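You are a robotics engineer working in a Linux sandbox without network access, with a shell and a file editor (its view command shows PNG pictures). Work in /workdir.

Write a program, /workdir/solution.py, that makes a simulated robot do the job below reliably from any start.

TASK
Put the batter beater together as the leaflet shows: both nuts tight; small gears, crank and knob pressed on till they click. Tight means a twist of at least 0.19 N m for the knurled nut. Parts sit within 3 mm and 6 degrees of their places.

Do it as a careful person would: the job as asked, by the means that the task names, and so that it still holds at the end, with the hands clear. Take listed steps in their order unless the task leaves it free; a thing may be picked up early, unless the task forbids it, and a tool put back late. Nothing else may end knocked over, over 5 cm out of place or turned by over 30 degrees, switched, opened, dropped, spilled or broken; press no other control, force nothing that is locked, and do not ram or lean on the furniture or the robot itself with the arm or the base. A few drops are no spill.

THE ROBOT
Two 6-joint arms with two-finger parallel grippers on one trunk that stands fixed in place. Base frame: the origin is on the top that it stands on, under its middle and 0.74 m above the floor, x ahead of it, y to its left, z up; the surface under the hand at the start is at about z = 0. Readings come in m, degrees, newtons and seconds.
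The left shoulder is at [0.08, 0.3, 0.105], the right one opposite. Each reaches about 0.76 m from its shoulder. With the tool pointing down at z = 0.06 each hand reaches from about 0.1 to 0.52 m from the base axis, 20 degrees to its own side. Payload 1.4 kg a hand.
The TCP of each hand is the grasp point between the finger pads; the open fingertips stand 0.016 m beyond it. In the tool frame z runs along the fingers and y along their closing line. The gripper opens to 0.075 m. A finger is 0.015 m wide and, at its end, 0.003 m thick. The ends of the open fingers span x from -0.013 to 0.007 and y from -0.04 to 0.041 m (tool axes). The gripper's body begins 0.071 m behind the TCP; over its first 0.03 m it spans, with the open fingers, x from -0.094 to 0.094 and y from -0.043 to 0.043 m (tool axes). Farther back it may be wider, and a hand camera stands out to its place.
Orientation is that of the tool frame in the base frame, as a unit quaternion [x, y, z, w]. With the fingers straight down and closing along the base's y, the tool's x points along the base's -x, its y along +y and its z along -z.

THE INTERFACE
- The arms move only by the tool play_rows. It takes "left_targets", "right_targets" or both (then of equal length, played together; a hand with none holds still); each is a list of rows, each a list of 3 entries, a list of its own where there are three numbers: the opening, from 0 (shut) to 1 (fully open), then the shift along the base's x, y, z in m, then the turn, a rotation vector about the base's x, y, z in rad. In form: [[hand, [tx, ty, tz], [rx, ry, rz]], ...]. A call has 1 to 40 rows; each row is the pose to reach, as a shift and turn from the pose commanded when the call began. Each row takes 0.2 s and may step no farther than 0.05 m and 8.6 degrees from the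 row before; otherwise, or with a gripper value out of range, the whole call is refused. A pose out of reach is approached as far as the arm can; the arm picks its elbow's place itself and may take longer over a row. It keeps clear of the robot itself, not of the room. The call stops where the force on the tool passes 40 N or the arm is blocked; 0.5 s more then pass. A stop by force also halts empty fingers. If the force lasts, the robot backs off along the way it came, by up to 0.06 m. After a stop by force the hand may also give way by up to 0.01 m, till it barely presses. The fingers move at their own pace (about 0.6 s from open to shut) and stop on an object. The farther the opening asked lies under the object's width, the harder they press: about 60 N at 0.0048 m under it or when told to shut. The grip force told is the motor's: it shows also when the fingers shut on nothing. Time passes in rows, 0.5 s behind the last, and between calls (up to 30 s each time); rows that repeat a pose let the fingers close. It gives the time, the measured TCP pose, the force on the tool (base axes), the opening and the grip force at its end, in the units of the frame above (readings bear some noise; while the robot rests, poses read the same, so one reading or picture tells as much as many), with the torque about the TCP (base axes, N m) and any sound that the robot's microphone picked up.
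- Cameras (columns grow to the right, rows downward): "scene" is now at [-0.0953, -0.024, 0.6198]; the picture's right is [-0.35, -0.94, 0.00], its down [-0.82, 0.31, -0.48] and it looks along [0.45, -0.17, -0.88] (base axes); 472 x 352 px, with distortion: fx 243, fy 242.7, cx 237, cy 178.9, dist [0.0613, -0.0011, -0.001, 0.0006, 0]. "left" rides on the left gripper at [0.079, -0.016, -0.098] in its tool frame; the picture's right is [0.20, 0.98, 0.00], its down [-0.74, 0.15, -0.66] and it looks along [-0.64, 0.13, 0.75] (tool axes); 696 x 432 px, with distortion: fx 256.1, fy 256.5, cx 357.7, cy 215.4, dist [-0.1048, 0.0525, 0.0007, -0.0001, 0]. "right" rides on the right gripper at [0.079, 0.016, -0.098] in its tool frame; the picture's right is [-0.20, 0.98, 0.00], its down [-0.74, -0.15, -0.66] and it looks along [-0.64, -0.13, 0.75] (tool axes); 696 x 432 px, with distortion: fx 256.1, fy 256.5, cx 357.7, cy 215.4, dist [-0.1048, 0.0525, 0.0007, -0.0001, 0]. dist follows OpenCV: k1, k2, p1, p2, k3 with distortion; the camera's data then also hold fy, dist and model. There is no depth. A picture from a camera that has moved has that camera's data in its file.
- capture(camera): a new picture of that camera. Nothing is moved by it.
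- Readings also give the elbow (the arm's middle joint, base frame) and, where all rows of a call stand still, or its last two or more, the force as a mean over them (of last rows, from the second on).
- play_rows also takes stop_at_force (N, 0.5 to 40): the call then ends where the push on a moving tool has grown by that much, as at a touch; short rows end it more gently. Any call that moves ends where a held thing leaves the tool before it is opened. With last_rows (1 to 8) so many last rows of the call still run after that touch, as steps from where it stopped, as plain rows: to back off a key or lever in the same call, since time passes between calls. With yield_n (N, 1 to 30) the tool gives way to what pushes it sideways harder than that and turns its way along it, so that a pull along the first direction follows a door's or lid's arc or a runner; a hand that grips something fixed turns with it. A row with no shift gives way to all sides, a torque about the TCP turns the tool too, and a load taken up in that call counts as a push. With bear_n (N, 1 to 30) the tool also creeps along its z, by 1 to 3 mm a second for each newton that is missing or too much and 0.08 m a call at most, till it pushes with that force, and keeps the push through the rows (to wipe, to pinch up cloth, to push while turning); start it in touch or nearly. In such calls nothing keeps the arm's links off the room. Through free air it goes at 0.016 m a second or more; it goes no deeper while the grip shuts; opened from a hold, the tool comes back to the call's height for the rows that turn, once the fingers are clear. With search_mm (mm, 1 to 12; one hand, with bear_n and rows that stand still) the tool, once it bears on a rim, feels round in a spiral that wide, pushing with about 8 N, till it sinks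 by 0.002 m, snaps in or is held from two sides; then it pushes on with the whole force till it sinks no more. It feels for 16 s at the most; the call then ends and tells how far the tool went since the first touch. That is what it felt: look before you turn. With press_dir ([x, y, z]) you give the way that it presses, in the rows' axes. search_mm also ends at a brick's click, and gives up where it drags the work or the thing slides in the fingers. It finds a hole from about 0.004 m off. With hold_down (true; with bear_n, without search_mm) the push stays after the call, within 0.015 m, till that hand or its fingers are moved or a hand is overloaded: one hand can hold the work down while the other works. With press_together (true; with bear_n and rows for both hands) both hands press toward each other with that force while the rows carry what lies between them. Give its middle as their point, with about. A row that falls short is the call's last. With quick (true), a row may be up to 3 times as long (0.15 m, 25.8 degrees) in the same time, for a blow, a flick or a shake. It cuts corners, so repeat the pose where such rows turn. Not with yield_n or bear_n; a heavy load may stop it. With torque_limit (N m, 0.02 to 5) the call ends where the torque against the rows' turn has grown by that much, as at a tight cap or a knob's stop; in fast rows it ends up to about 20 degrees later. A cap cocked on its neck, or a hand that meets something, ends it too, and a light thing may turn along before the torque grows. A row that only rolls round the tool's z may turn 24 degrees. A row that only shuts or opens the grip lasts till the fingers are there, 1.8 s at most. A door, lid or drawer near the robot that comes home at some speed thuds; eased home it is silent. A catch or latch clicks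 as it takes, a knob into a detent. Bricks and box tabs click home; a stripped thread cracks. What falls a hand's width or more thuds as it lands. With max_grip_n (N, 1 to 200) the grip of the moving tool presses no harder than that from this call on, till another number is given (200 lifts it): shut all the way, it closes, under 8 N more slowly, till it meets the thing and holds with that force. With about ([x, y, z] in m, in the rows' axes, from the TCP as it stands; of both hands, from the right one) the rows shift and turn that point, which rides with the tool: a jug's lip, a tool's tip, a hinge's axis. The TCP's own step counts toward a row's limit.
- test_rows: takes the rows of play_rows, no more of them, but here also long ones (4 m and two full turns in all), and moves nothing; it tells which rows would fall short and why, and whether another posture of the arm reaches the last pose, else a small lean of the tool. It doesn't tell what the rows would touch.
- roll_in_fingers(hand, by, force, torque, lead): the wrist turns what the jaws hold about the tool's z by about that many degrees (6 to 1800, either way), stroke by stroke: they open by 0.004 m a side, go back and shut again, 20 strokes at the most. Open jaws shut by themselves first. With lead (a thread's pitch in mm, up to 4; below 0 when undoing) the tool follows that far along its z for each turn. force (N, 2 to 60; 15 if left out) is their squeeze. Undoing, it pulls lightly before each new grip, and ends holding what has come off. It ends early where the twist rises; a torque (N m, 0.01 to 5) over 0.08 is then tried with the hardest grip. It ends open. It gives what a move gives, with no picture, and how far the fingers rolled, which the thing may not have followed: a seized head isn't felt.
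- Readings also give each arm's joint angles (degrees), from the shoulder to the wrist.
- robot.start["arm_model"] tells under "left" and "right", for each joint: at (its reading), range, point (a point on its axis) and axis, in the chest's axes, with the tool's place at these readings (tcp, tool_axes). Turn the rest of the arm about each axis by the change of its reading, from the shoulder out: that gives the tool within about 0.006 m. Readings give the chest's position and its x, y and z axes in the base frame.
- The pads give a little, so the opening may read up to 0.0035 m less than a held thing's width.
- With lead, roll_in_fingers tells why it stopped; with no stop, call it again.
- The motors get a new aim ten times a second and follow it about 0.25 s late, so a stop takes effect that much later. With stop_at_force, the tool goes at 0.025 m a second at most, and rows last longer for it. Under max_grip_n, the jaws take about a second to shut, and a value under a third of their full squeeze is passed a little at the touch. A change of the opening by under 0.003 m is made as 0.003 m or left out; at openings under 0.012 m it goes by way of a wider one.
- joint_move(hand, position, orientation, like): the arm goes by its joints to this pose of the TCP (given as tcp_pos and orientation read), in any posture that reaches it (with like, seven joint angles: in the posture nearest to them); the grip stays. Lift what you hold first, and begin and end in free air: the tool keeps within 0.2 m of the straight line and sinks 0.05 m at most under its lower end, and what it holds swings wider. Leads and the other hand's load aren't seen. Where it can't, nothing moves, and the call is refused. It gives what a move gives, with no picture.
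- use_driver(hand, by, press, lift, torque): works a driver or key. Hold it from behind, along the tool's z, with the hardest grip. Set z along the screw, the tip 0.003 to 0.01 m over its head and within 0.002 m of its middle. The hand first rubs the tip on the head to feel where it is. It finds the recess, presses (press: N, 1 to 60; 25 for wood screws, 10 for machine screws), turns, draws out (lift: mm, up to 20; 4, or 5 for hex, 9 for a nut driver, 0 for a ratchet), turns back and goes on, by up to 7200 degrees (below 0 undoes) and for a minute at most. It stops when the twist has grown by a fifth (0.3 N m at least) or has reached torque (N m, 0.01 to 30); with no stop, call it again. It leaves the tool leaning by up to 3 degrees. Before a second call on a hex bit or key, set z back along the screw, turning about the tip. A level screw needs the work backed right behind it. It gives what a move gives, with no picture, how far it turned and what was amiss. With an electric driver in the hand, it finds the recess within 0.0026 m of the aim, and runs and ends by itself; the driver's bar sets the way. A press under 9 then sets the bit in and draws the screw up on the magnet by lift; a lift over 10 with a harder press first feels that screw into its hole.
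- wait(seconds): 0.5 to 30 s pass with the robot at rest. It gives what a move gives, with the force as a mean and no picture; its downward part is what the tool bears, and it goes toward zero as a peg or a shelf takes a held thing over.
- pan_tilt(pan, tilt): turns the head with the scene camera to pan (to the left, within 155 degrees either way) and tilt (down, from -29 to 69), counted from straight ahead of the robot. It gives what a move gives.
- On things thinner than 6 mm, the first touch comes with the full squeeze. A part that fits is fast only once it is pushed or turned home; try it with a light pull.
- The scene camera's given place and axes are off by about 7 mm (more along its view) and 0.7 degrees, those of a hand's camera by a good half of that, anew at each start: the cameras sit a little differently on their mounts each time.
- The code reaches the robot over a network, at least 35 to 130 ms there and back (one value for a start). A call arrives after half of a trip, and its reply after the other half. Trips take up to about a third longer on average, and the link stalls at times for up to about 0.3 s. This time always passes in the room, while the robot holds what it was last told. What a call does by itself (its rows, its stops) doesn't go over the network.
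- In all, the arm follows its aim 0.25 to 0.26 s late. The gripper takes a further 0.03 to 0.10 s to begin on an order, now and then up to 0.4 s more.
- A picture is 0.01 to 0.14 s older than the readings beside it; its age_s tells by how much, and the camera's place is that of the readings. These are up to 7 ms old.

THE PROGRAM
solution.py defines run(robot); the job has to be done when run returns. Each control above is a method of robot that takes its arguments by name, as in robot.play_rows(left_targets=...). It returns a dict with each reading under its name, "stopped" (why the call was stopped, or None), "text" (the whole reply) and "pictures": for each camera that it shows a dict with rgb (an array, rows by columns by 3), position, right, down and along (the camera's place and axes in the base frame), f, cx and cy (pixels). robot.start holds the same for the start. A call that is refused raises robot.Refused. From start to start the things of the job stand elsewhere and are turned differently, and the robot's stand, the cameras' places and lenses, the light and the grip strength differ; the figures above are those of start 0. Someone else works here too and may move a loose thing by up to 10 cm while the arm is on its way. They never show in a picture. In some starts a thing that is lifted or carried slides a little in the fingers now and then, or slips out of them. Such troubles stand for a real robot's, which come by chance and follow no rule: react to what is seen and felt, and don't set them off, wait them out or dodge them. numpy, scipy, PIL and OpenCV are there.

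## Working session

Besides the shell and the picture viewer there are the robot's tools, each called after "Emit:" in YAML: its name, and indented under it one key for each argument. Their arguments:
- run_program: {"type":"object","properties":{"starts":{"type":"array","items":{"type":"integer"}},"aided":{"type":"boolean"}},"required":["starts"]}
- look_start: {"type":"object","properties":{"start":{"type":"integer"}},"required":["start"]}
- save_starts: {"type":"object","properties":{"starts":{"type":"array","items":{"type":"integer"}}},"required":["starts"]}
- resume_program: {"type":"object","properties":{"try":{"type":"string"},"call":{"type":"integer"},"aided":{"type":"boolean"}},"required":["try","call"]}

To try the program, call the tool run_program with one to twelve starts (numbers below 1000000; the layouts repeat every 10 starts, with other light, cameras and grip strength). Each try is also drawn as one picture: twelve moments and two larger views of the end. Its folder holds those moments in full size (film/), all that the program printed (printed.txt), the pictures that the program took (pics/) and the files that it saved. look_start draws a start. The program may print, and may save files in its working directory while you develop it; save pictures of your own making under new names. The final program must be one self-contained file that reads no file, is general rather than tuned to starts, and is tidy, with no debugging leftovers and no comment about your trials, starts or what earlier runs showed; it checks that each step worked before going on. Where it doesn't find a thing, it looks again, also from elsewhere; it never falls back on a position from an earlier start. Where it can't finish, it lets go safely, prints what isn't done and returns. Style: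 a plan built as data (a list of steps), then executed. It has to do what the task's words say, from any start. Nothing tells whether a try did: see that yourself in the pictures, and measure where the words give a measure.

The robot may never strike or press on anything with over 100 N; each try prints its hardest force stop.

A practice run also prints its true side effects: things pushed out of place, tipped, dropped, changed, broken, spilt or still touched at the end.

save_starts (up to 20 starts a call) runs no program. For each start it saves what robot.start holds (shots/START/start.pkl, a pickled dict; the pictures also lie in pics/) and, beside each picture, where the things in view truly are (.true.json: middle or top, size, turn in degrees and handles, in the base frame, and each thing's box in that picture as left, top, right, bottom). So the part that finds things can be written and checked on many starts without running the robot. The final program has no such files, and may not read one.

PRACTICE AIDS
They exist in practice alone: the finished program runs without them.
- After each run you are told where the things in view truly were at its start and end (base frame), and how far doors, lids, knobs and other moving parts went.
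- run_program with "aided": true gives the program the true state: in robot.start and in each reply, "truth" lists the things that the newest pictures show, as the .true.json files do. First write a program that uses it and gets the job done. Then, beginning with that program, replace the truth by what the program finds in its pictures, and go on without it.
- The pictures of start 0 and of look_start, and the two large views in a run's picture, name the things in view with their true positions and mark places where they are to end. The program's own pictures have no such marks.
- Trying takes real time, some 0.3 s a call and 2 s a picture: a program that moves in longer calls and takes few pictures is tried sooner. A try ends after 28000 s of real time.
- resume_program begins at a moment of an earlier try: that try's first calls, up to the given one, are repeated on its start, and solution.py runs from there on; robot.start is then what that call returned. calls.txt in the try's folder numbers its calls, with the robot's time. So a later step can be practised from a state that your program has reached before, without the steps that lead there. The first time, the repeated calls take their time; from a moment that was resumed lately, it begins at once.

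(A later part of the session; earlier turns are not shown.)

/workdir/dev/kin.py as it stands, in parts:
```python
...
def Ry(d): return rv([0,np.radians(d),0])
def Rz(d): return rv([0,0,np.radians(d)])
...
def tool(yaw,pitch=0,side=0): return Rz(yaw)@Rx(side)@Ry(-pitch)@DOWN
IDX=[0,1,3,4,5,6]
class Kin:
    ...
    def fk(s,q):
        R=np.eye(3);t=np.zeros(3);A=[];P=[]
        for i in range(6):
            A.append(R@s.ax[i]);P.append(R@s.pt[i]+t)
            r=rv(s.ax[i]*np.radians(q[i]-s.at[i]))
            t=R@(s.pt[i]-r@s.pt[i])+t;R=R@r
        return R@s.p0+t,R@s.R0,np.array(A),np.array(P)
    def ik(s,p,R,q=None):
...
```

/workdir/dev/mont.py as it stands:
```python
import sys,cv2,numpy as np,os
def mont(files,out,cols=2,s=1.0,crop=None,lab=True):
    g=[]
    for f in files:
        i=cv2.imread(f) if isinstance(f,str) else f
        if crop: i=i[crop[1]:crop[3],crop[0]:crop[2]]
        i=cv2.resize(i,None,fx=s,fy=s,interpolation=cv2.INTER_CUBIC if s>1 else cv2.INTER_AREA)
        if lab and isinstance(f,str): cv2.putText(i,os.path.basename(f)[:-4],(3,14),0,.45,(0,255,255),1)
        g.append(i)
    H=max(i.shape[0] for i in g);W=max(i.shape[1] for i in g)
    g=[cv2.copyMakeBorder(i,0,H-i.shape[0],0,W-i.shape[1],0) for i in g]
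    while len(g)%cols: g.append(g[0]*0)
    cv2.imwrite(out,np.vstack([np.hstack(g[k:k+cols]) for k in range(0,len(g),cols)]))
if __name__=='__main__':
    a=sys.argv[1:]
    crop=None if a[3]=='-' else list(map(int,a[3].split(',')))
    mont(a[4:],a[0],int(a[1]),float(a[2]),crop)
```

View /workdir/v/a.png

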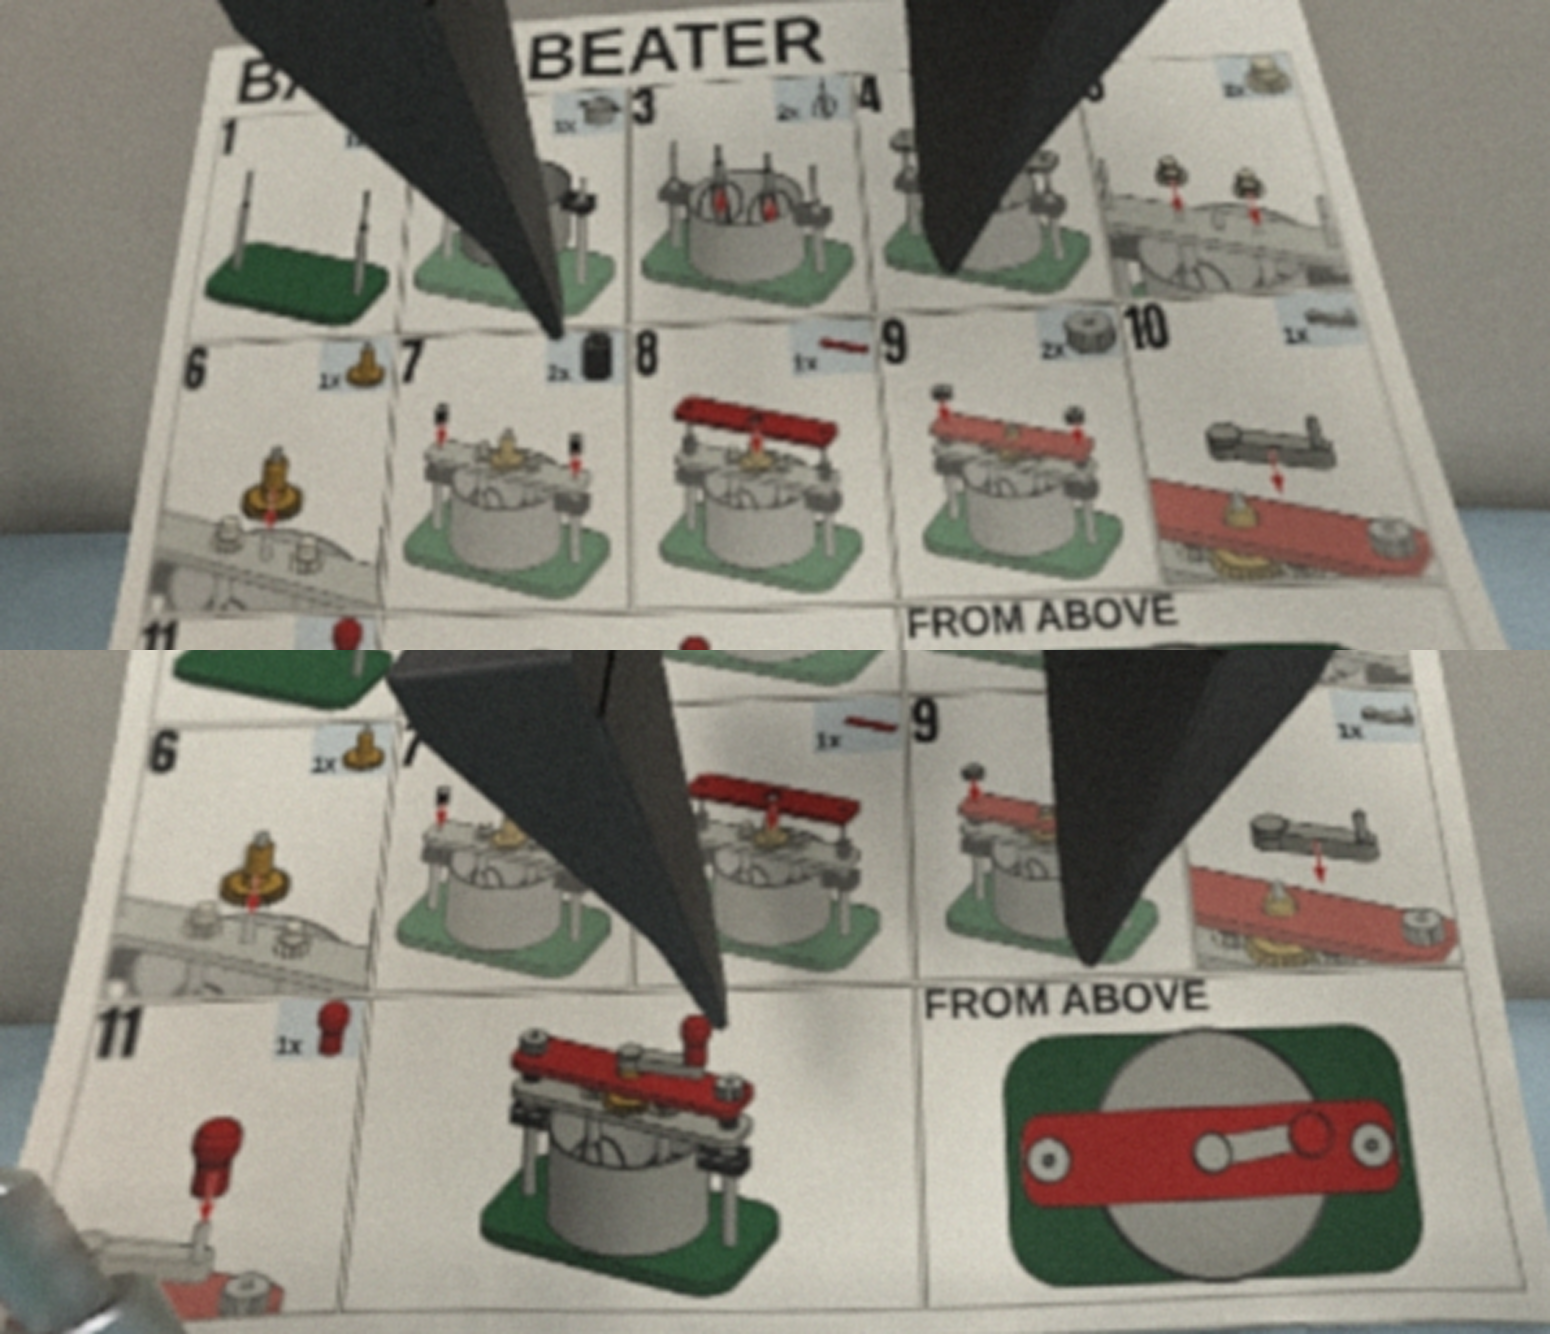

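```bash
cd /workdir; cat > dev/base0.py <<'EOF'
import time,pickle
CAM={'left':np.array([.079,-.016,-.098]),'right':np.array([.079,.016,-.098])}
class Bot:
    def __init__(s,robot):
        s.r=robot;s.last=robot.start
        s.K={h:Kin(robot.start['arm_model'][h]) for h in('left','right')}
        s.cmd={h:s.pose(h) for h in s.K}; s.g={h:1. for h in s.K}; s.log=[]
    def pose(s,h): return np.array(s.last[h+'_tcp_pos']),Rot.from_quat(s.last[h+'_orientation']).as_matrix()
    def jm(s,h,p,R):
        try: s.last=s.r.joint_move(hand=h,position=list(map(float,p)),orientation=Rot.from_matrix(R).as_quat().tolist())
        except s.r.Refused as ex:
            print('refused',h,np.round(p,3),ex);return False
        s.cmd[h]=(np.array(p,float),R);return True
    def mv(s,h,p,R=None,g=None,step=.04,hold=0,**kw):
        p0,R0=s.cmd[h];R=R0 if R is None else R;p=np.array(p,float)
        if g is not None:s.g[h]=g
        d=p-p0;w=Rot.from_matrix(R@R0.T).as_rotvec()
        n=int(max(1,np.ceil(np.linalg.norm(d)/step),np.ceil(np.linalg.norm(w)/.13)))
        rows=[[s.g[h],(d*k/n).tolist(),(w*k/n).tolist()] for k in range(1,n+1)]
        rows+=rows[-1:]*hold
        s.last=s.r.play_rows(**{h+'_targets':rows},**kw);s.cmd[h]=(p,R)
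        if s.last['stopped'] or 'out of reach' in s.last['text']: print('STOP',h,p.round(3),s.last['stopped'],[l for l in s.last['text'].split('\n') if 'reach' in l])
        if s.last['stopped']: s.cmd[h]=s.pose(h)
        return s.last
    def cap(s,h,tag=''):
        r=s.r.capture(camera=h);p=dict(r['pictures'][h]);
        s.log.append(dict(cam=h,tag=tag,pic=p,truth=r.get('truth'),state={k:v for k,v in s.last.items() if k not in('pictures','text','truth')},cmd=dict(s.cmd)))
        print('cap',len(s.log)-1,h,tag)
        return r
    def save(s): pickle.dump(s.log,open('log.pkl','wb'))
    def view(s,h,target,dist,az,el,off=25):
        """camera at dist from target, heading az, looking el below level; target off deg above the picture's middle"""
        d=Rz(az)@Ry(el)@[1,0,0];c=np.array(target)-dist*d
        R=tool(az+(7 if h=='right' else -7),49-el+off)
        return c-R@CAM[h],R
    def az(s,h,p): return np.degrees(np.arctan2(p[1]-(.3 if h=='left' else -.3),p[0]-.06))
EOF
cat > dev/ex2.py <<'EOF'
def run(robot):
    b=Bot(robot)
    T=robot.start['truth']
    def close(h,tag,t,dist,el,daz=0,off=25):
        p,R=b.view(h,t,dist,b.az(h,t)+daz,el,off)
        q,e=b.K[h].ik(p,R)
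        print(tag,p.round(3),q.round(),round(e,4))
        if e>1e-3 or p[2]<.03:return
        up=np.array([p[0],p[1],.2]);Ru=tool(b.az(h,p),40)
        b.jm(h,up,Ru);b.mv(h,p,R);r=b.cap(h,tag);b.mv(h,up,Ru)
    b.mv('right',b.cmd['right'][0]+[0,0,.08],tool(-30,30))
    for n,c in [('drive',(.395,-.526,.023)),('crank',(.282,-.569,.009)),('knob',(.503,-.505,.012)),('nut',(.545,-.412,.006)),('sleeve',(.242,-.447,.019))]:
        close('right',n,c,.08,40)
        close('right',n,c,.13,70)
    close('right','beater',(.491,-.085,.06),.12,25,off=10)
    close('right','beatertop',(.491,-.085,.10),.06,30)
    close('right','beatertop',(.491,-.085,.11),.12,75)
    close('right','post',(.35,-.168,.15),.06,30)
    close('right','post',(.35,-.168,.11),.13,30,off=10)
    b.jm('right',[.2,-.55,.2],tool(-50,30))
    b.mv('left',b.cmd['left'][0]+[0,0,.08],tool(0,30))
    close('left','bridge',(.432,.105,.03),.16,65)
    close('left','bridge',(.432,.105,.03),.10,50)
    close('left','cover',(.508,.105,.03),.10,55)
    close('left','gear',(.36,.044,.01),.13,75)
    close('left','pot',(.246,.104,.04),.2,75)
    close('left','pot',(.246,.104,.04),.2,50)
    print(b.log[-1]['truth'])
    b.save()
EOF
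cat dev/kin.py dev/base0.py dev/ex2.py > solution.py
```

```text
(no output)
```

Emit:
run_program:
  starts: [0]
  aided: true

```text
start 0: the program ran to its end; ended at 67 s after 63 calls; force stops 0; side effects: none; picture: runs/003_start0/film.png
truly, at the start (base frame, m): beater stand middle [0.264, -0.14, 0.082], turned -18.0 degrees; beating pot middle [0.246, 0.104, 0.043], turned -92.0 degrees; gear bridge middle [0.432, 0.105, 0.029], turned -90.0 degrees; drive gear middle [0.395, -0.526, 0.023], turned -6.0 degrees; gear cover middle [0.508, 0.105, 0.021], turned -90.0 degrees; wire beater middle [0.314, -0.292, 0.065], turned 141.0 degrees; spacer sleeve middle [0.175, -0.394, 0.011], turned -179.0 degrees; wire beater middle [0.491, -0.085, 0.057], turned 42.0 degrees; spacer sleeve middle [0.242, -0.447, 0.019], turned 54.0 degrees; crank arm middle [0.282, -0.569, 0.009], turned 34.0 degrees; crank knob middle [0.503, -0.505, 0.012], turned -98.0 degrees; small gear middle [0.36, 0.044, 0.009], turned 173.0 degrees; knurled nut middle [0.417, -0.375, 0.014], turned -174.0 degrees; small gear middle [0.189, -0.276, 0.009], turned 15.0 degrees; knurled nut middle [0.545, -0.412, 0.006], turned -141.0 degrees; short divider middle [0.288, -0.652, 0.051], turned 0.0 degrees
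truly, at the end (base frame, m): beater stand middle [0.264, -0.14, 0.082], turned -18.0 degrees; beating pot middle [0.246, 0.104, 0.043], turned -92.0 degrees; gear bridge middle [0.432, 0.105, 0.029], turned -90.0 degrees; drive gear middle [0.395, -0.526, 0.023], turned -6.0 degrees; gear cover middle [0.508, 0.105, 0.021], turned -90.0 degrees; wire beater middle [0.314, -0.292, 0.065], turned 141.0 degrees; spacer sleeve middle [0.175, -0.394, 0.011], turned -179.0 degrees; wire beater middle [0.491, -0.085, 0.057], turned 42.0 degrees; spacer sleeve middle [0.242, -0.447, 0.019], turned 54.0 degrees; crank arm middle [0.282, -0.569, 0.009], turned 34.0 degrees; crank knob middle [0.503, -0.505, 0.012], turned -98.0 degrees; small gear middle [0.36, 0.044, 0.009], turned 173.0 degrees; knurled nut middle [0.417, -0.375, 0.014], turned -174.0 degrees; small gear middle [0.189, -0.276, 0.009], turned 15.0 degrees; knurled nut middle [0.545, -0.412, 0.006], turned -141.0 degrees; short divider middle [0.288, -0.676, 0.051], turned 2.0 degrees
0.02  0.036] [40. 55. 45. 81. 90. -7.] 0.0
cap 12 left gear
pot [0.269 0.089 0.134] [46. 16. 84. 81. 90. -7.] 0.0
cap 13 left pot
pot [0.237 0.117 0.136] [ 45. -16. 117.  56.  87.  -8.] 0.0
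cap 14 left pot
[{'name': 'beater stand', 'centre': [0.264, -0.14, 0.082], 'size': [0.23, 0.135, 0.164], 'yaw': -18.0, 'tilt': 0, 'foot_top_z': [0.0, 0.164]}, {'name': 'beating pot', 'centre': [0.246, 0.104, 0.043], 'size': [0.215, 0.134, 0.085], 'yaw': -92.0, 'tilt': 0, 'foot_top_z': [0.0, 0.085]}, {'name': 'gear bridge', 'centre': [0.432, 0.105, 0.029], 'size': [0.212, 0.044, 0.023], 'yaw': -90.0, 'tilt': 0, 'foot_top_z': [0.017, 0.04]}, {'name': 'drive gear', 'centre': [0.395, -0.526, 0.023], 'size': [0.045, 0.045, 0.045], 'yaw': -6.0, 'tilt': 0, 'foot_top_z': [0.0, 0.045]}, {'name': 'gear cover', 'centre': [0.508, 0.105, 0.021], 'size': [0.212, 0.05, 0.008], 'yaw': -90.0, 'tilt': 0, 'foot_top_z': [0.017, 0.025]}, {'name': 'wire beater', 'centre': [0.314, -0.292, 0.065], 'size': [0.042, 0.042, 0.114], 'yaw': 141.0, 'tilt': 0, 'foot_top_z': [0.008, 0.122]}, {'name': 'spacer sleeve', 'centre': [0.175, -0.394, 0.011], 'size': [0.015, 0.015, 0.021], 'yaw': -179.0, 'tilt': 0, 'foot_top_z': [0.0, 0.021]}, {'name': 'wire beater', 'centre': [0.491, -0.085, 0.057], 'size': [0.042, 0.042, 0.114], 'yaw': 42.0, 'tilt': 0, 'foot_top_z': [0.0, 0.114]}, {'name': 'spacer sleeve', 'centre': [0.242, -0.447, 0.019], 'size': [0.015, 0.015, 0.021], 'yaw': 54.0, 'tilt': 0, 'foot_top_z': [0.008, 0.029]}, {'name': 'crank arm', 'centre': [0.282, -0.569, 0.009], 'size': [0.077, 0.021, 0.03], 'yaw': 34.0, 'tilt': 90, 'foot_top_z': [-0.004, 0.022]}, {'name': 'crank knob', 'centre': [0.503, -0.505, 0.012], 'size': [0.025, 0.025, 0.039], 'yaw': -98.0, 'tilt': 83, 'foot_top_z': [-0.008, 0.031]}, {'name': 'small gear', 'centre': [0.36, 0.044, 0.009], 'size': [0.024, 0.024, 0.018], 'yaw': 173.0, 'tilt': 0, 'foot_top_z': [0.0, 0.019]}, {'name': 'knurled nut', 'centre': [0.417, -0.375, 0.014], 'size':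 [0.024, 0.024, 0.012], 'yaw': -174.0, 'tilt': 0, 'foot_top_z': [0.008, 0.02]}, {'name': 'small gear', 'centre': [0.189, -0.276, 0.009], 'size': [0.024, 0.024, 0.018], 'yaw': 15.0, 'tilt': 0, 'foot_top_z': [0.0, 0.019]}, {'name': 'knurled nut', 'centre': [0.545, -0.412, 0.006], 'size': [0.024, 0.024, 0.012], 'yaw': -141.0, 'tilt': 0, 'foot_top_z': [0.0, 0.012]}, {'name': 'short divider', 'centre': [0.288, -0.676, 0.051], 'size': [0.049, 0.002, 0.077], 'yaw': 2.0, 'tilt': 3, 'foot_top_z': [0.012, 0.089]}]
```

```bash
cd /workdir; grep -v "^\[{" runs/003_start0/printed.txt; ls runs/003_start0; cat > dev/show.py <<'EOF'
import sys,pickle,cv2,numpy as np
sys.path.insert(0,'/workdir/dev')
from mont import mont
# show.py run out cols scale crop idx...
a=sys.argv[1:]
L=pickle.load(open(f'runs/{a[0]}/log.pkl','rb'))
crop=None if a[4]=='-' else list(map(int,a[4].split(',')))
ims=[]
for k in a[5:]:
    i=np.ascontiguousarray(L[int(k)]['pic']['rgb'][...,::-1])
    if crop:i=i[crop[1]:crop[3],crop[0]:crop[2]]
    if L[int(k)]['cam']!='scene': i=i[::-1,::-1]
    s=float(a[3]);i=cv2.resize(i,None,fx=s,fy=s,interpolation=cv2.INTER_CUBIC)
    cv2.putText(i,k+' '+str(L[int(k)]['tag']),(3,14),0,.45,(0,255,255),1);ims.append(i)
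mont(ims,a[1],int(a[2]))
EOF
python3 dev/show.py 003_start0 v/a.png 3 0.9 - 0 1 2 3 4 5 6 7 8 9 10 11 12 13 14
```

```text
drive [ 0.444 -0.561  0.037] [-35.  24.  99.  23.  85.  -7.] 0.0
cap 0 right drive
drive [ 0.427 -0.554  0.053] [-34.  50.  49.  77.  89.  -7.] 0.0
cap 1 right drive
crank [ 0.319 -0.616  0.023] [-52.  15. 116.  16.  85.  -7.] 0.0
crank [ 0.305 -0.605  0.039] [-51.  34.  79.  63.  89.  -7.] 0.0
cap 2 right crank
knob [ 0.557 -0.531  0.026] [-26.  44.  70.  32.  86.  -7.] 0.0
knob [ 0.539 -0.528  0.042] [-25.  73.  11.  88.  90.  -7.] 0.0439
nut [ 0.603 -0.427  0.02 ] [-14.  47.  67.  33.  86.  -7.] 0.0
nut [ 0.585 -0.427  0.036] [-13.  67.  25.  78.  90.  -7.] 0.041
sleeve [ 0.288 -0.486  0.033] [-41. -11. 140.  18.  85.  -7.] 0.0
cap 3 right sleeve
sleeve [ 0.272 -0.478  0.049] [-39.   9. 112.  55.  89.  -7.] 0.0
cap 4 right sleeve
beater [ 0.503 -0.08   0.074] [25. 29. 84. 34. 85. -7.] 0.0
cap 5 right beater
beatertop [ 0.557 -0.053  0.114] [25. 34. 70. 31. 84. -6.] 0.0
cap 6 right beatertop
beatertop [ 0.536 -0.07   0.127] [26. 55. 31. 77. 90. -7.] 0.0754
post [ 0.418 -0.138  0.164] [ 22.  -3. 107.  32.  84.  -7.] 0.0
cap 7 right post
post [ 0.355 -0.167  0.128] [ 23.  -6. 111.  46.  86.  -7.] 0.0
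cap 8 right post
bridge [0.458 0.096 0.091] [27. 44. 50. 76. 89. -7.] 0.0
cap 9 left bridge
bridge [0.476 0.084 0.049] [27. 33. 80. 43. 87. -7.] 0.0
cap 10 left bridge
cover [0.555 0.088 0.045] [23. 67. 19. 75. 88. -7.] 0.0
cap 11 left cover
gear [0.398 0.02  0.036] [40. 55. 45. 81. 90. -7.] 0.0
cap 12 left gear
pot [0.269 0.089 0.134] [46. 16. 84. 81. 90. -7.] 0.0
cap 13 left pot
pot [0.237 0.117 0.136] [ 45. -16. 117.  56.  87.  -8.] 0.0
cap 14 left pot
calls.txt
film
film.png
log.pkl
pics
printed.txt
solution.py
```

View /workdir/v/a.png

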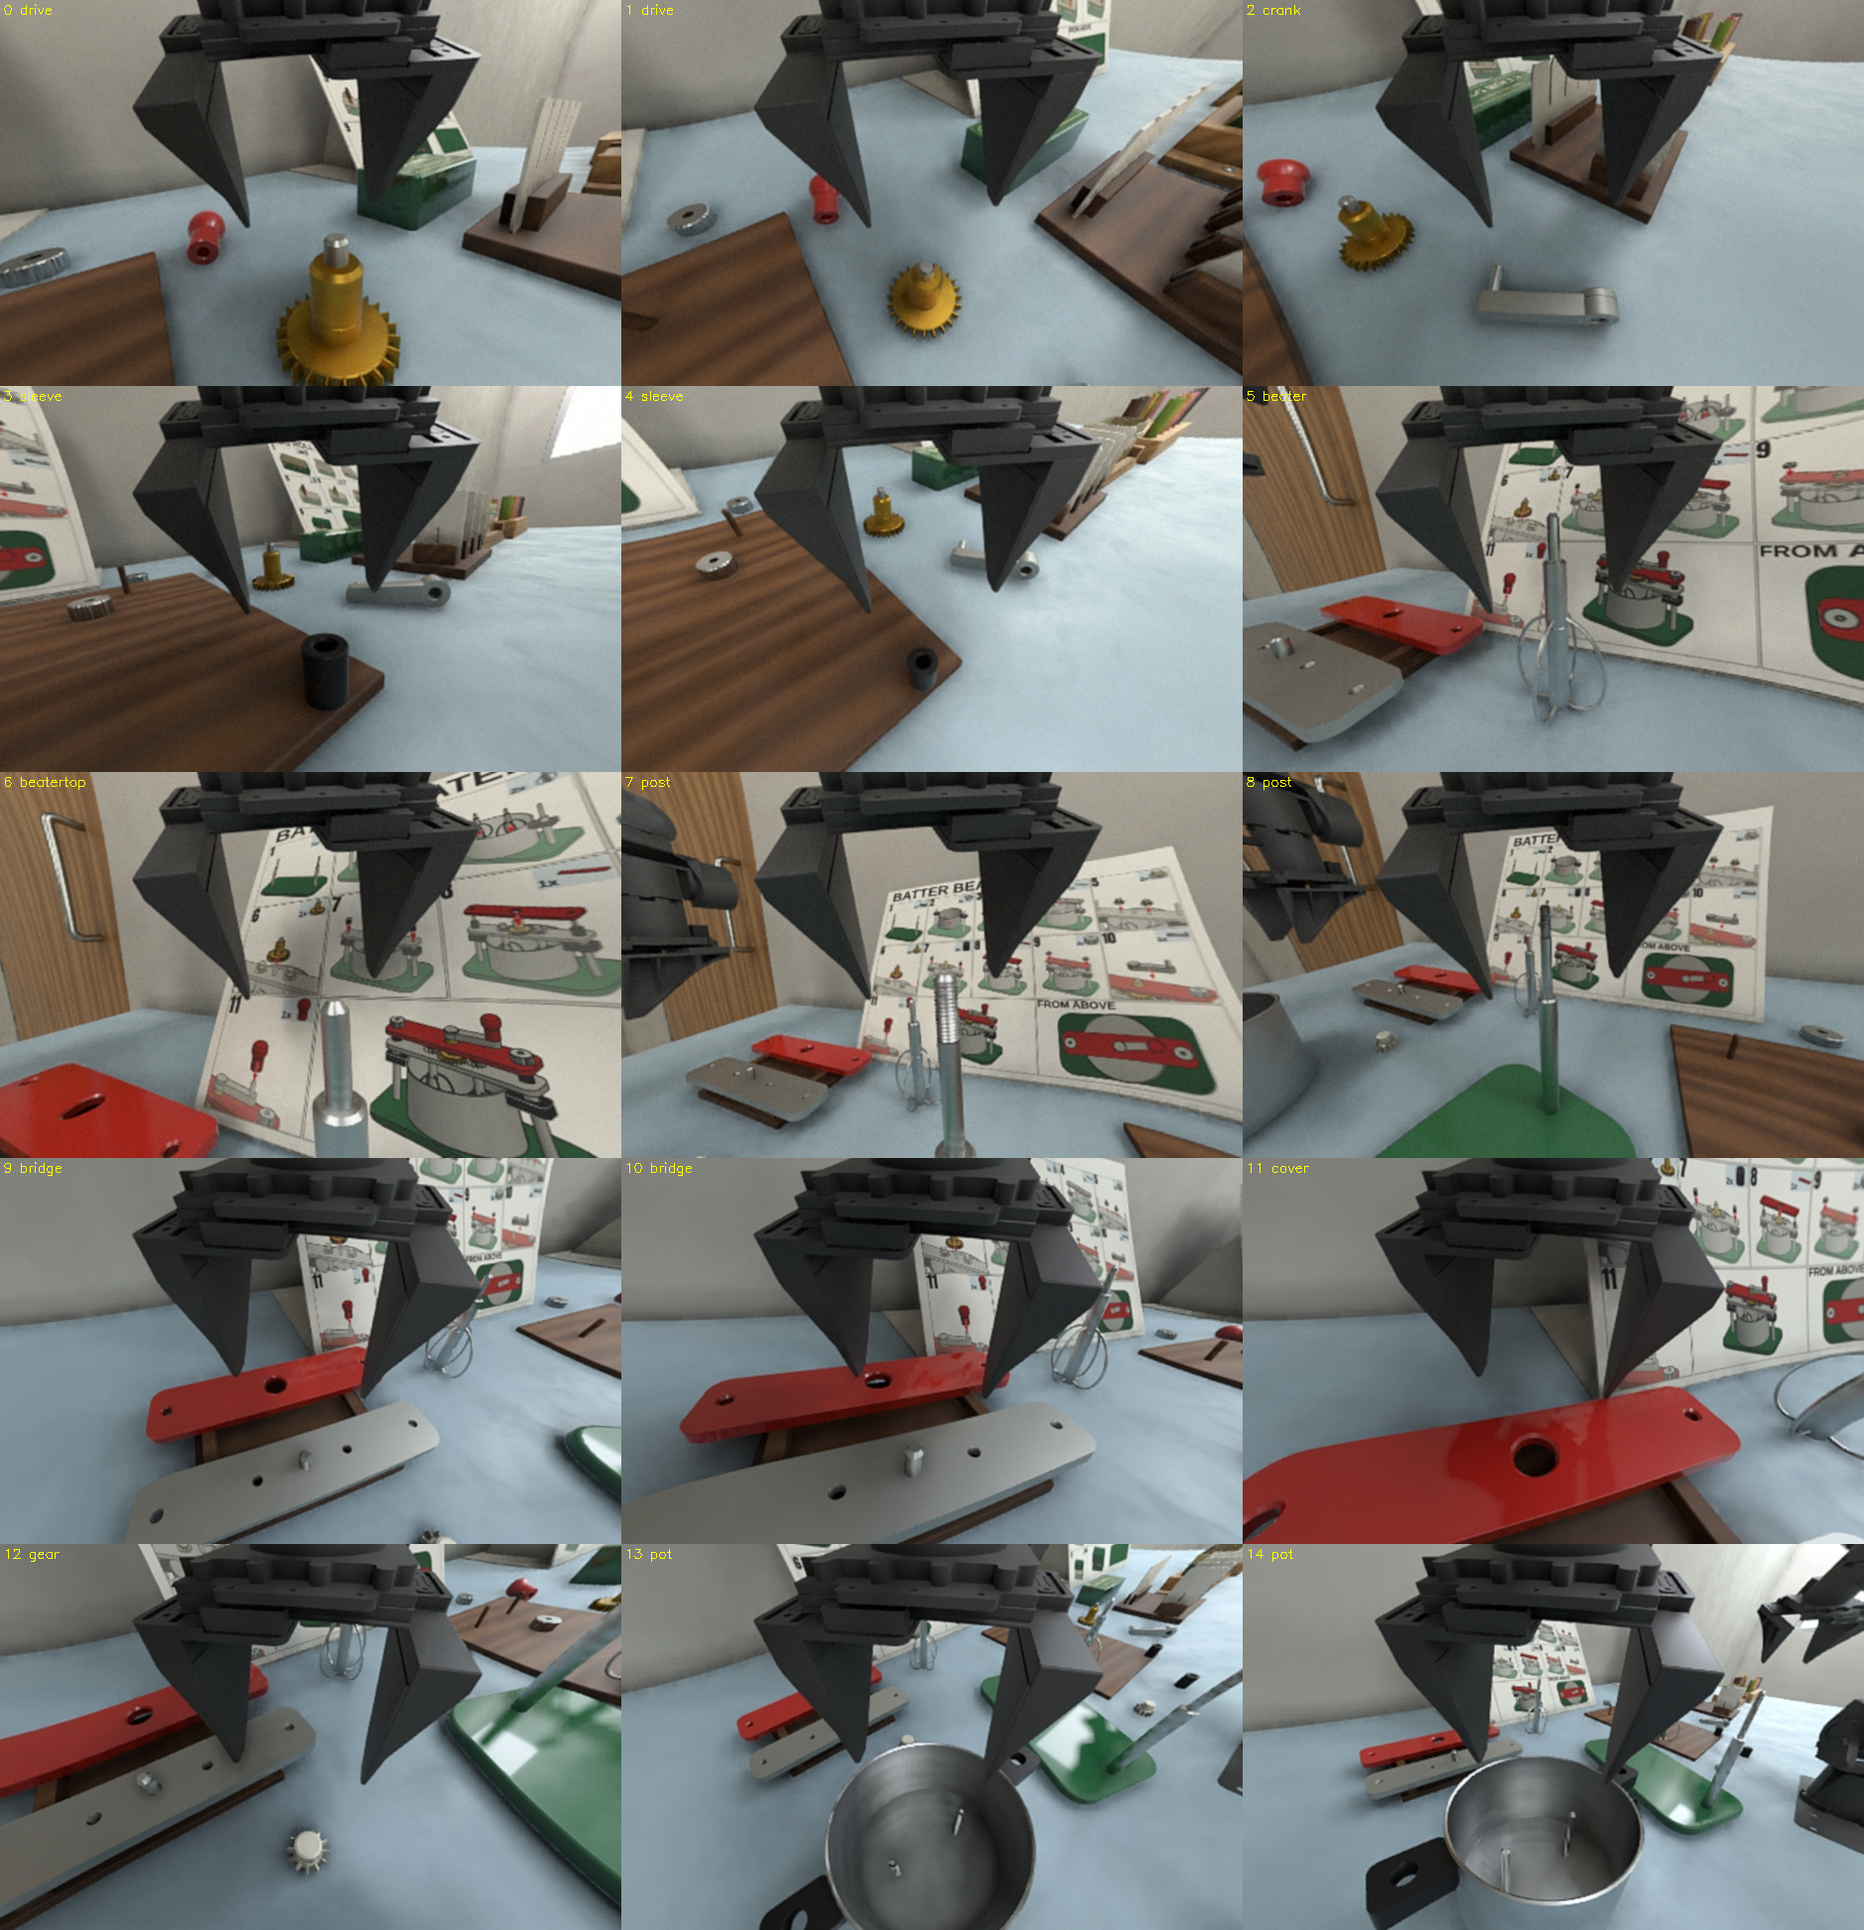

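```bash
cd /workdir; ls runs/003_start0/pics | head -12; cat > dev/cam0.py <<'EOF'
import numpy as np,cv2
def camR(p): 
    R=np.array([p['right'],p['down'],p['along']]).T
    u,_,v=np.linalg.svd(R);return u@v
def proj(p,X,R=None,c=None):
    R=camR(p) if R is None else R;c=p['position'] if c is None else c
    x=(np.atleast_2d(X)-c)@R
    return projc(p,x)
def projc(p,x):
    a=x[:,0]/x[:,2];b=x[:,1]/x[:,2];k1,k2,p1,p2,k3=p['dist'];r=a*a+b*b
    s=1+r*(k1+r*(k2+r*k3))
    return np.c_[p['f']*(a*s+2*p1*a*b+p2*(r+2*a*a))+p['cx'],p['fy']*(b*s+p1*(r+2*b*b)+2*p2*a*b)+p['cy']]
def unproj(p,uv):
    K=np.array([[p['f'],0,p['cx']],[0,p['fy'],p['cy']],[0,0,1]])
    x=cv2.undistortPointsIter(np.array(uv,float).reshape(-1,1,2),K,np.array(p['dist']),None,None,(3,30,1e-9))[:,0]
    return np.c_[x,np.ones(len(x))]
EOF
python3 - <<'EOF'
import sys,pickle;sys.path.insert(0,'dev')
from cam0 import *;from mont import mont
L=pickle.load(open('runs/003_start0/log.pkl','rb'))
ims=[]
for k in (1,4,8,9,12,13):
    p=L[k]['pic'];im=np.ascontiguousarray(p['rgb'][...,::-1])
    for t in L[0]['truth']:
        X=np.array(t['centre'])
        if (X-p['position'])@p['along']<.03:continue
        u=proj(p,X)[0]
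        if abs(u).max()<2000: cv2.drawMarker(im,tuple(np.round(u).astype(int)),(255,0,255),0,10)
    ims.append(np.ascontiguousarray(im[::-1,::-1]))
mont(ims,'v/a.png',3,.85)
EOF
```

```text
000_left.json
000_left.png
000_right.json
000_right.png
000_scene.json
000_scene.png
004_right.json
004_right.png
009_right.json
009_right.png
014_right.json
014_right.png
```

View /workdir/v/a.png

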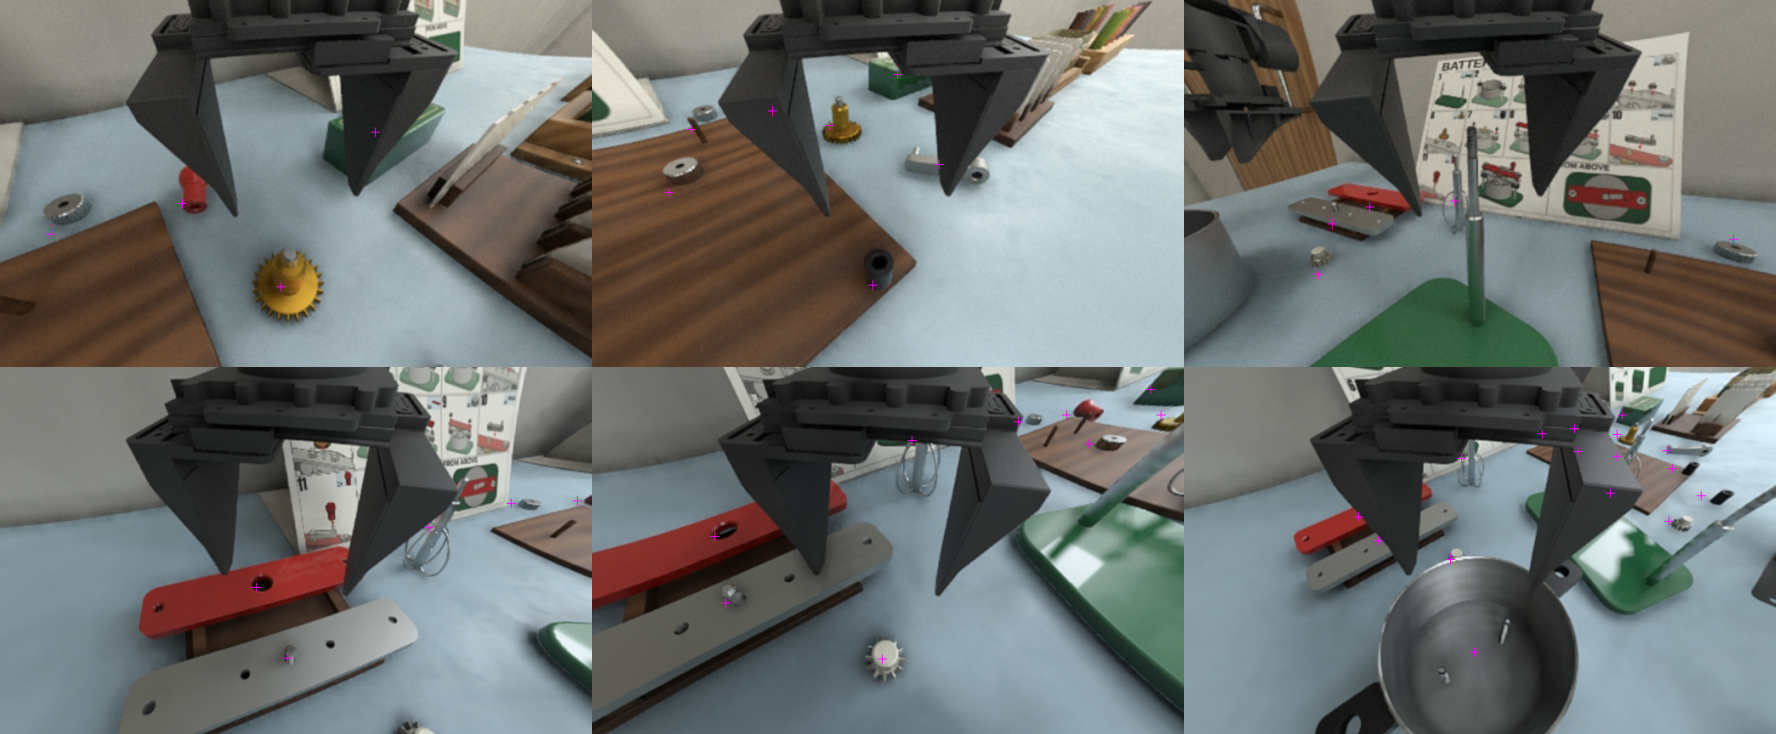

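```bash
cd /workdir; ls runs/003_start0/film; python3 -c "
import cv2,glob
for f in sorted(glob.glob('runs/003_start0/film/*'))[:20]+['runs/003_start0/film.png']: print(f,cv2.imread(f).shape if f.endswith(('png','jpg')) else '')"
```

```text
00_0s.png
01_6s.png
02_11s.png
03_17s.png
04_23s.png
05_29s.png
06_40s.png
07_46s.png
08_52s.png
09_59s.png
10_64s.png
11_67s.png
runs/003_start0/film/00_0s.png (400, 640, 3)
runs/003_start0/film/01_6s.png (400, 640, 3)
runs/003_start0/film/02_11s.png (400, 640, 3)
runs/003_start0/film/03_17s.png (400, 640, 3)
runs/003_start0/film/04_23s.png (400, 640, 3)
runs/003_start0/film/05_29s.png (400, 640, 3)
runs/003_start0/film/06_40s.png (400, 640, 3)
runs/003_start0/film/07_46s.png (400, 640, 3)
runs/003_start0/film/08_52s.png (400, 640, 3)
runs/003_start0/film/09_59s.png (400, 640, 3)
runs/003_start0/film/10_64s.png (400, 640, 3)
runs/003_start0/film/11_67s.png (400, 640, 3)
runs/003_start0/film.png (1000, 1280, 3)
```

View /workdir/runs/003_start0/film.png

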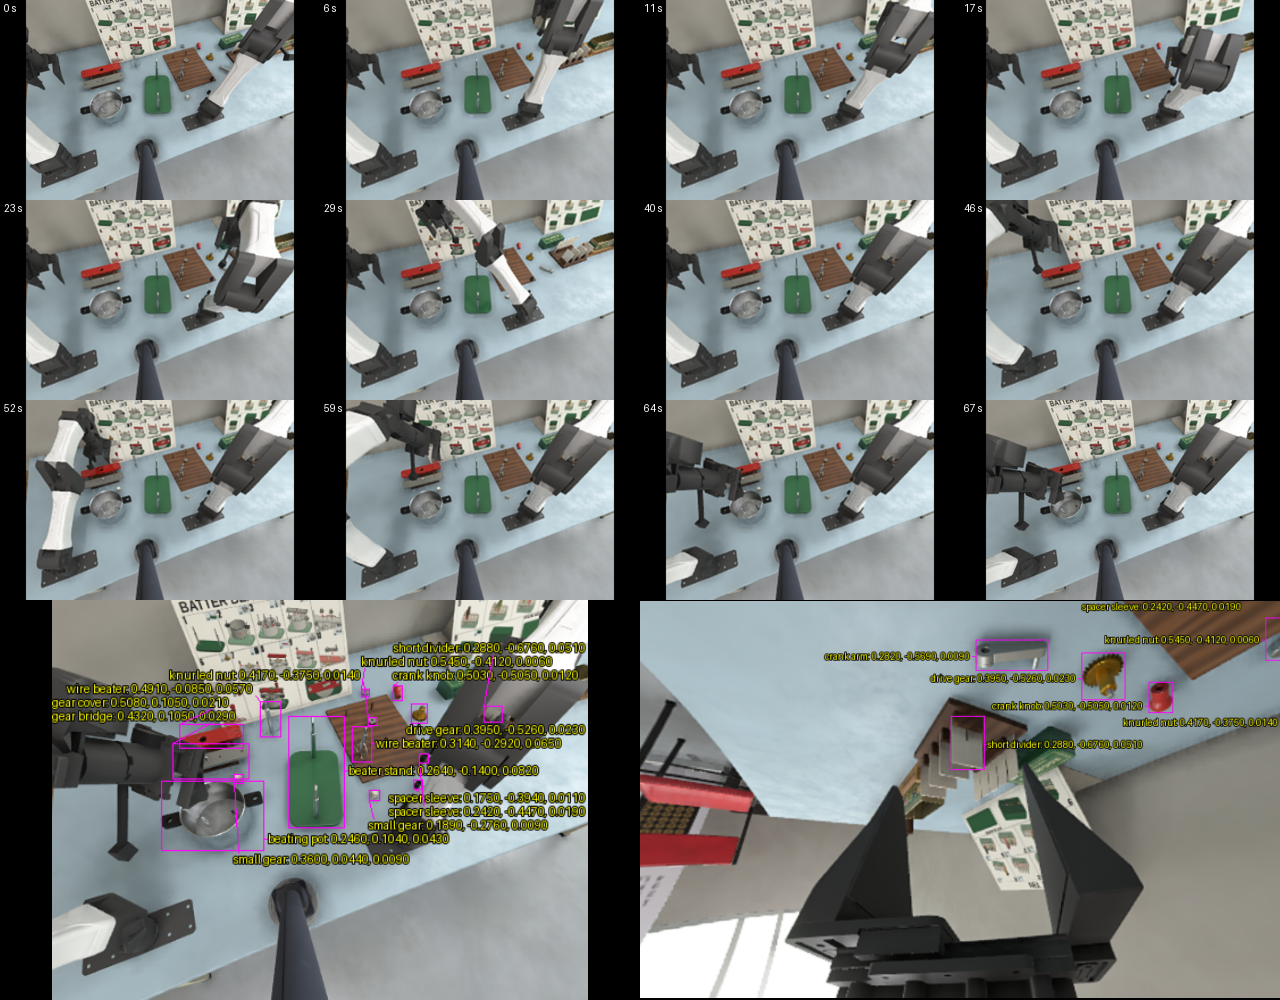

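```bash
cd /workdir; cat >> dev/base0.py <<'EOF'
    def q(s,h): return s.K[h].ik(*s.cmd[h],np.array(s.last[h+'_joint angles'])[IDX])[0]
    def mq(s,h,q1,g=None):
        q0=s.q(h);p0,R0=s.cmd[h];K=s.K[h]
        if g is not None:s.g[h]=g
        for n in range(1,80):
            P=[(p0,R0)]+[K.fk(q0+(q1-q0)*k/n)[:2] for k in range(1,n+1)]
            if all(np.linalg.norm(a[0]-b[0])<.045 and Rot.from_matrix(a[1]@b[1].T).magnitude()<.14 for a,b in zip(P,P[1:])):break
        rows=[[s.g[h],(p-p0).tolist(),Rot.from_matrix(R@R0.T).as_rotvec().tolist()] for p,R in P[1:]]
        s.last=s.r.play_rows(**{h+'_targets':rows});s.cmd[h]=P[-1]
        if s.last['stopped'] or 'out of reach' in s.last['text']: print('STOP',h,s.last['stopped'],[l for l in s.last['text'].split('\n') if 'reach' in l])
    def low(s,h,q):
        p,R=s.K[h].fk(q)[:2]
        pts=np.array([[0,.04,.016],[0,-.04,.016],[.11,.04,-.07],[.11,-.04,-.07],[-.1,.043,-.07],[-.1,-.043,-.07],[.11,0,-.13]])@R.T+p
        return pts[:,2].min(),pts
EOF
cat > dev/ex3.py <<'EOF'
def run(robot):
    b=Bot(robot);rng=np.random.default_rng(1)
    for h,sg in(('right',-1),('left',1)):
        b.mv(h,b.cmd[h][0]+[0,0,.09],Ry(-30)@b.cmd[h][1])
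        b.jm(h,[.22,sg*.52,.27],tool(sg*50,45))
    for pan,tilt in((0,55),(-25,55),(25,55),(0,35)):
        b.last=robot.pan_tilt(pan=pan,tilt=tilt);b.cap('scene')
    for h,sg in(('right',-1),('left',1)):
        K=b.K[h];home=b.q(h);n=0
        while n<45:
            q=rng.uniform([-25,-40,20,0,25,-115],[85,50,130,86,155,115])
            p,R=K.fk(q)[:2];c=p+R@CAM[h];d=R@[-.64,.13*sg,.75]
            if d[2]>-.35 or p[2]>.33:continue
            hit=c-d*c[2]/d[2]
            if not(.25<hit[0]<.75 and -.55<hit[1]<.2):continue
            q0=b.q(h);ok=True
            for t in np.linspace(0,1,12)[1:]:
                z,pts=b.low(h,q0+(q-q0)*t)
                if z<.185 or pts[:,0].max()>.55 or (pts[:,1]*sg).min()<-.2 or pts[:,0].min()<.05:ok=False;break
            if not ok:continue
            b.mq(h,q);b.cap(h,'cal');n+=1
            if n%9==0:
                for dq in (np.array([1,1,1,-1,1,1])*4,-np.array([1,1,1,-1,1,1])*1.5):
                    b.mq(h,q-dq);b.mq(h,q);b.cap(h,'rep')
        b.jm(h,[.22,sg*.52,.3],tool(sg*50,45))
    b.jm('right',[.3,-.1,.25],tool(0,45))
    b.jm('left',[.27,.12,.3],tool(-80,50));b.cap('left','hand')
    b.jm('right',[.3,-.08,.25],tool(0,45)@Rz(90));b.cap('left','hand')
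    b.jm('right',[.3,-.1,.25],tool(0,45)@Rz(-90));b.cap('left','hand')
    b.save()
EOF
cat dev/kin.py dev/base0.py dev/ex3.py > solution.py
```

```text
(no output)
```

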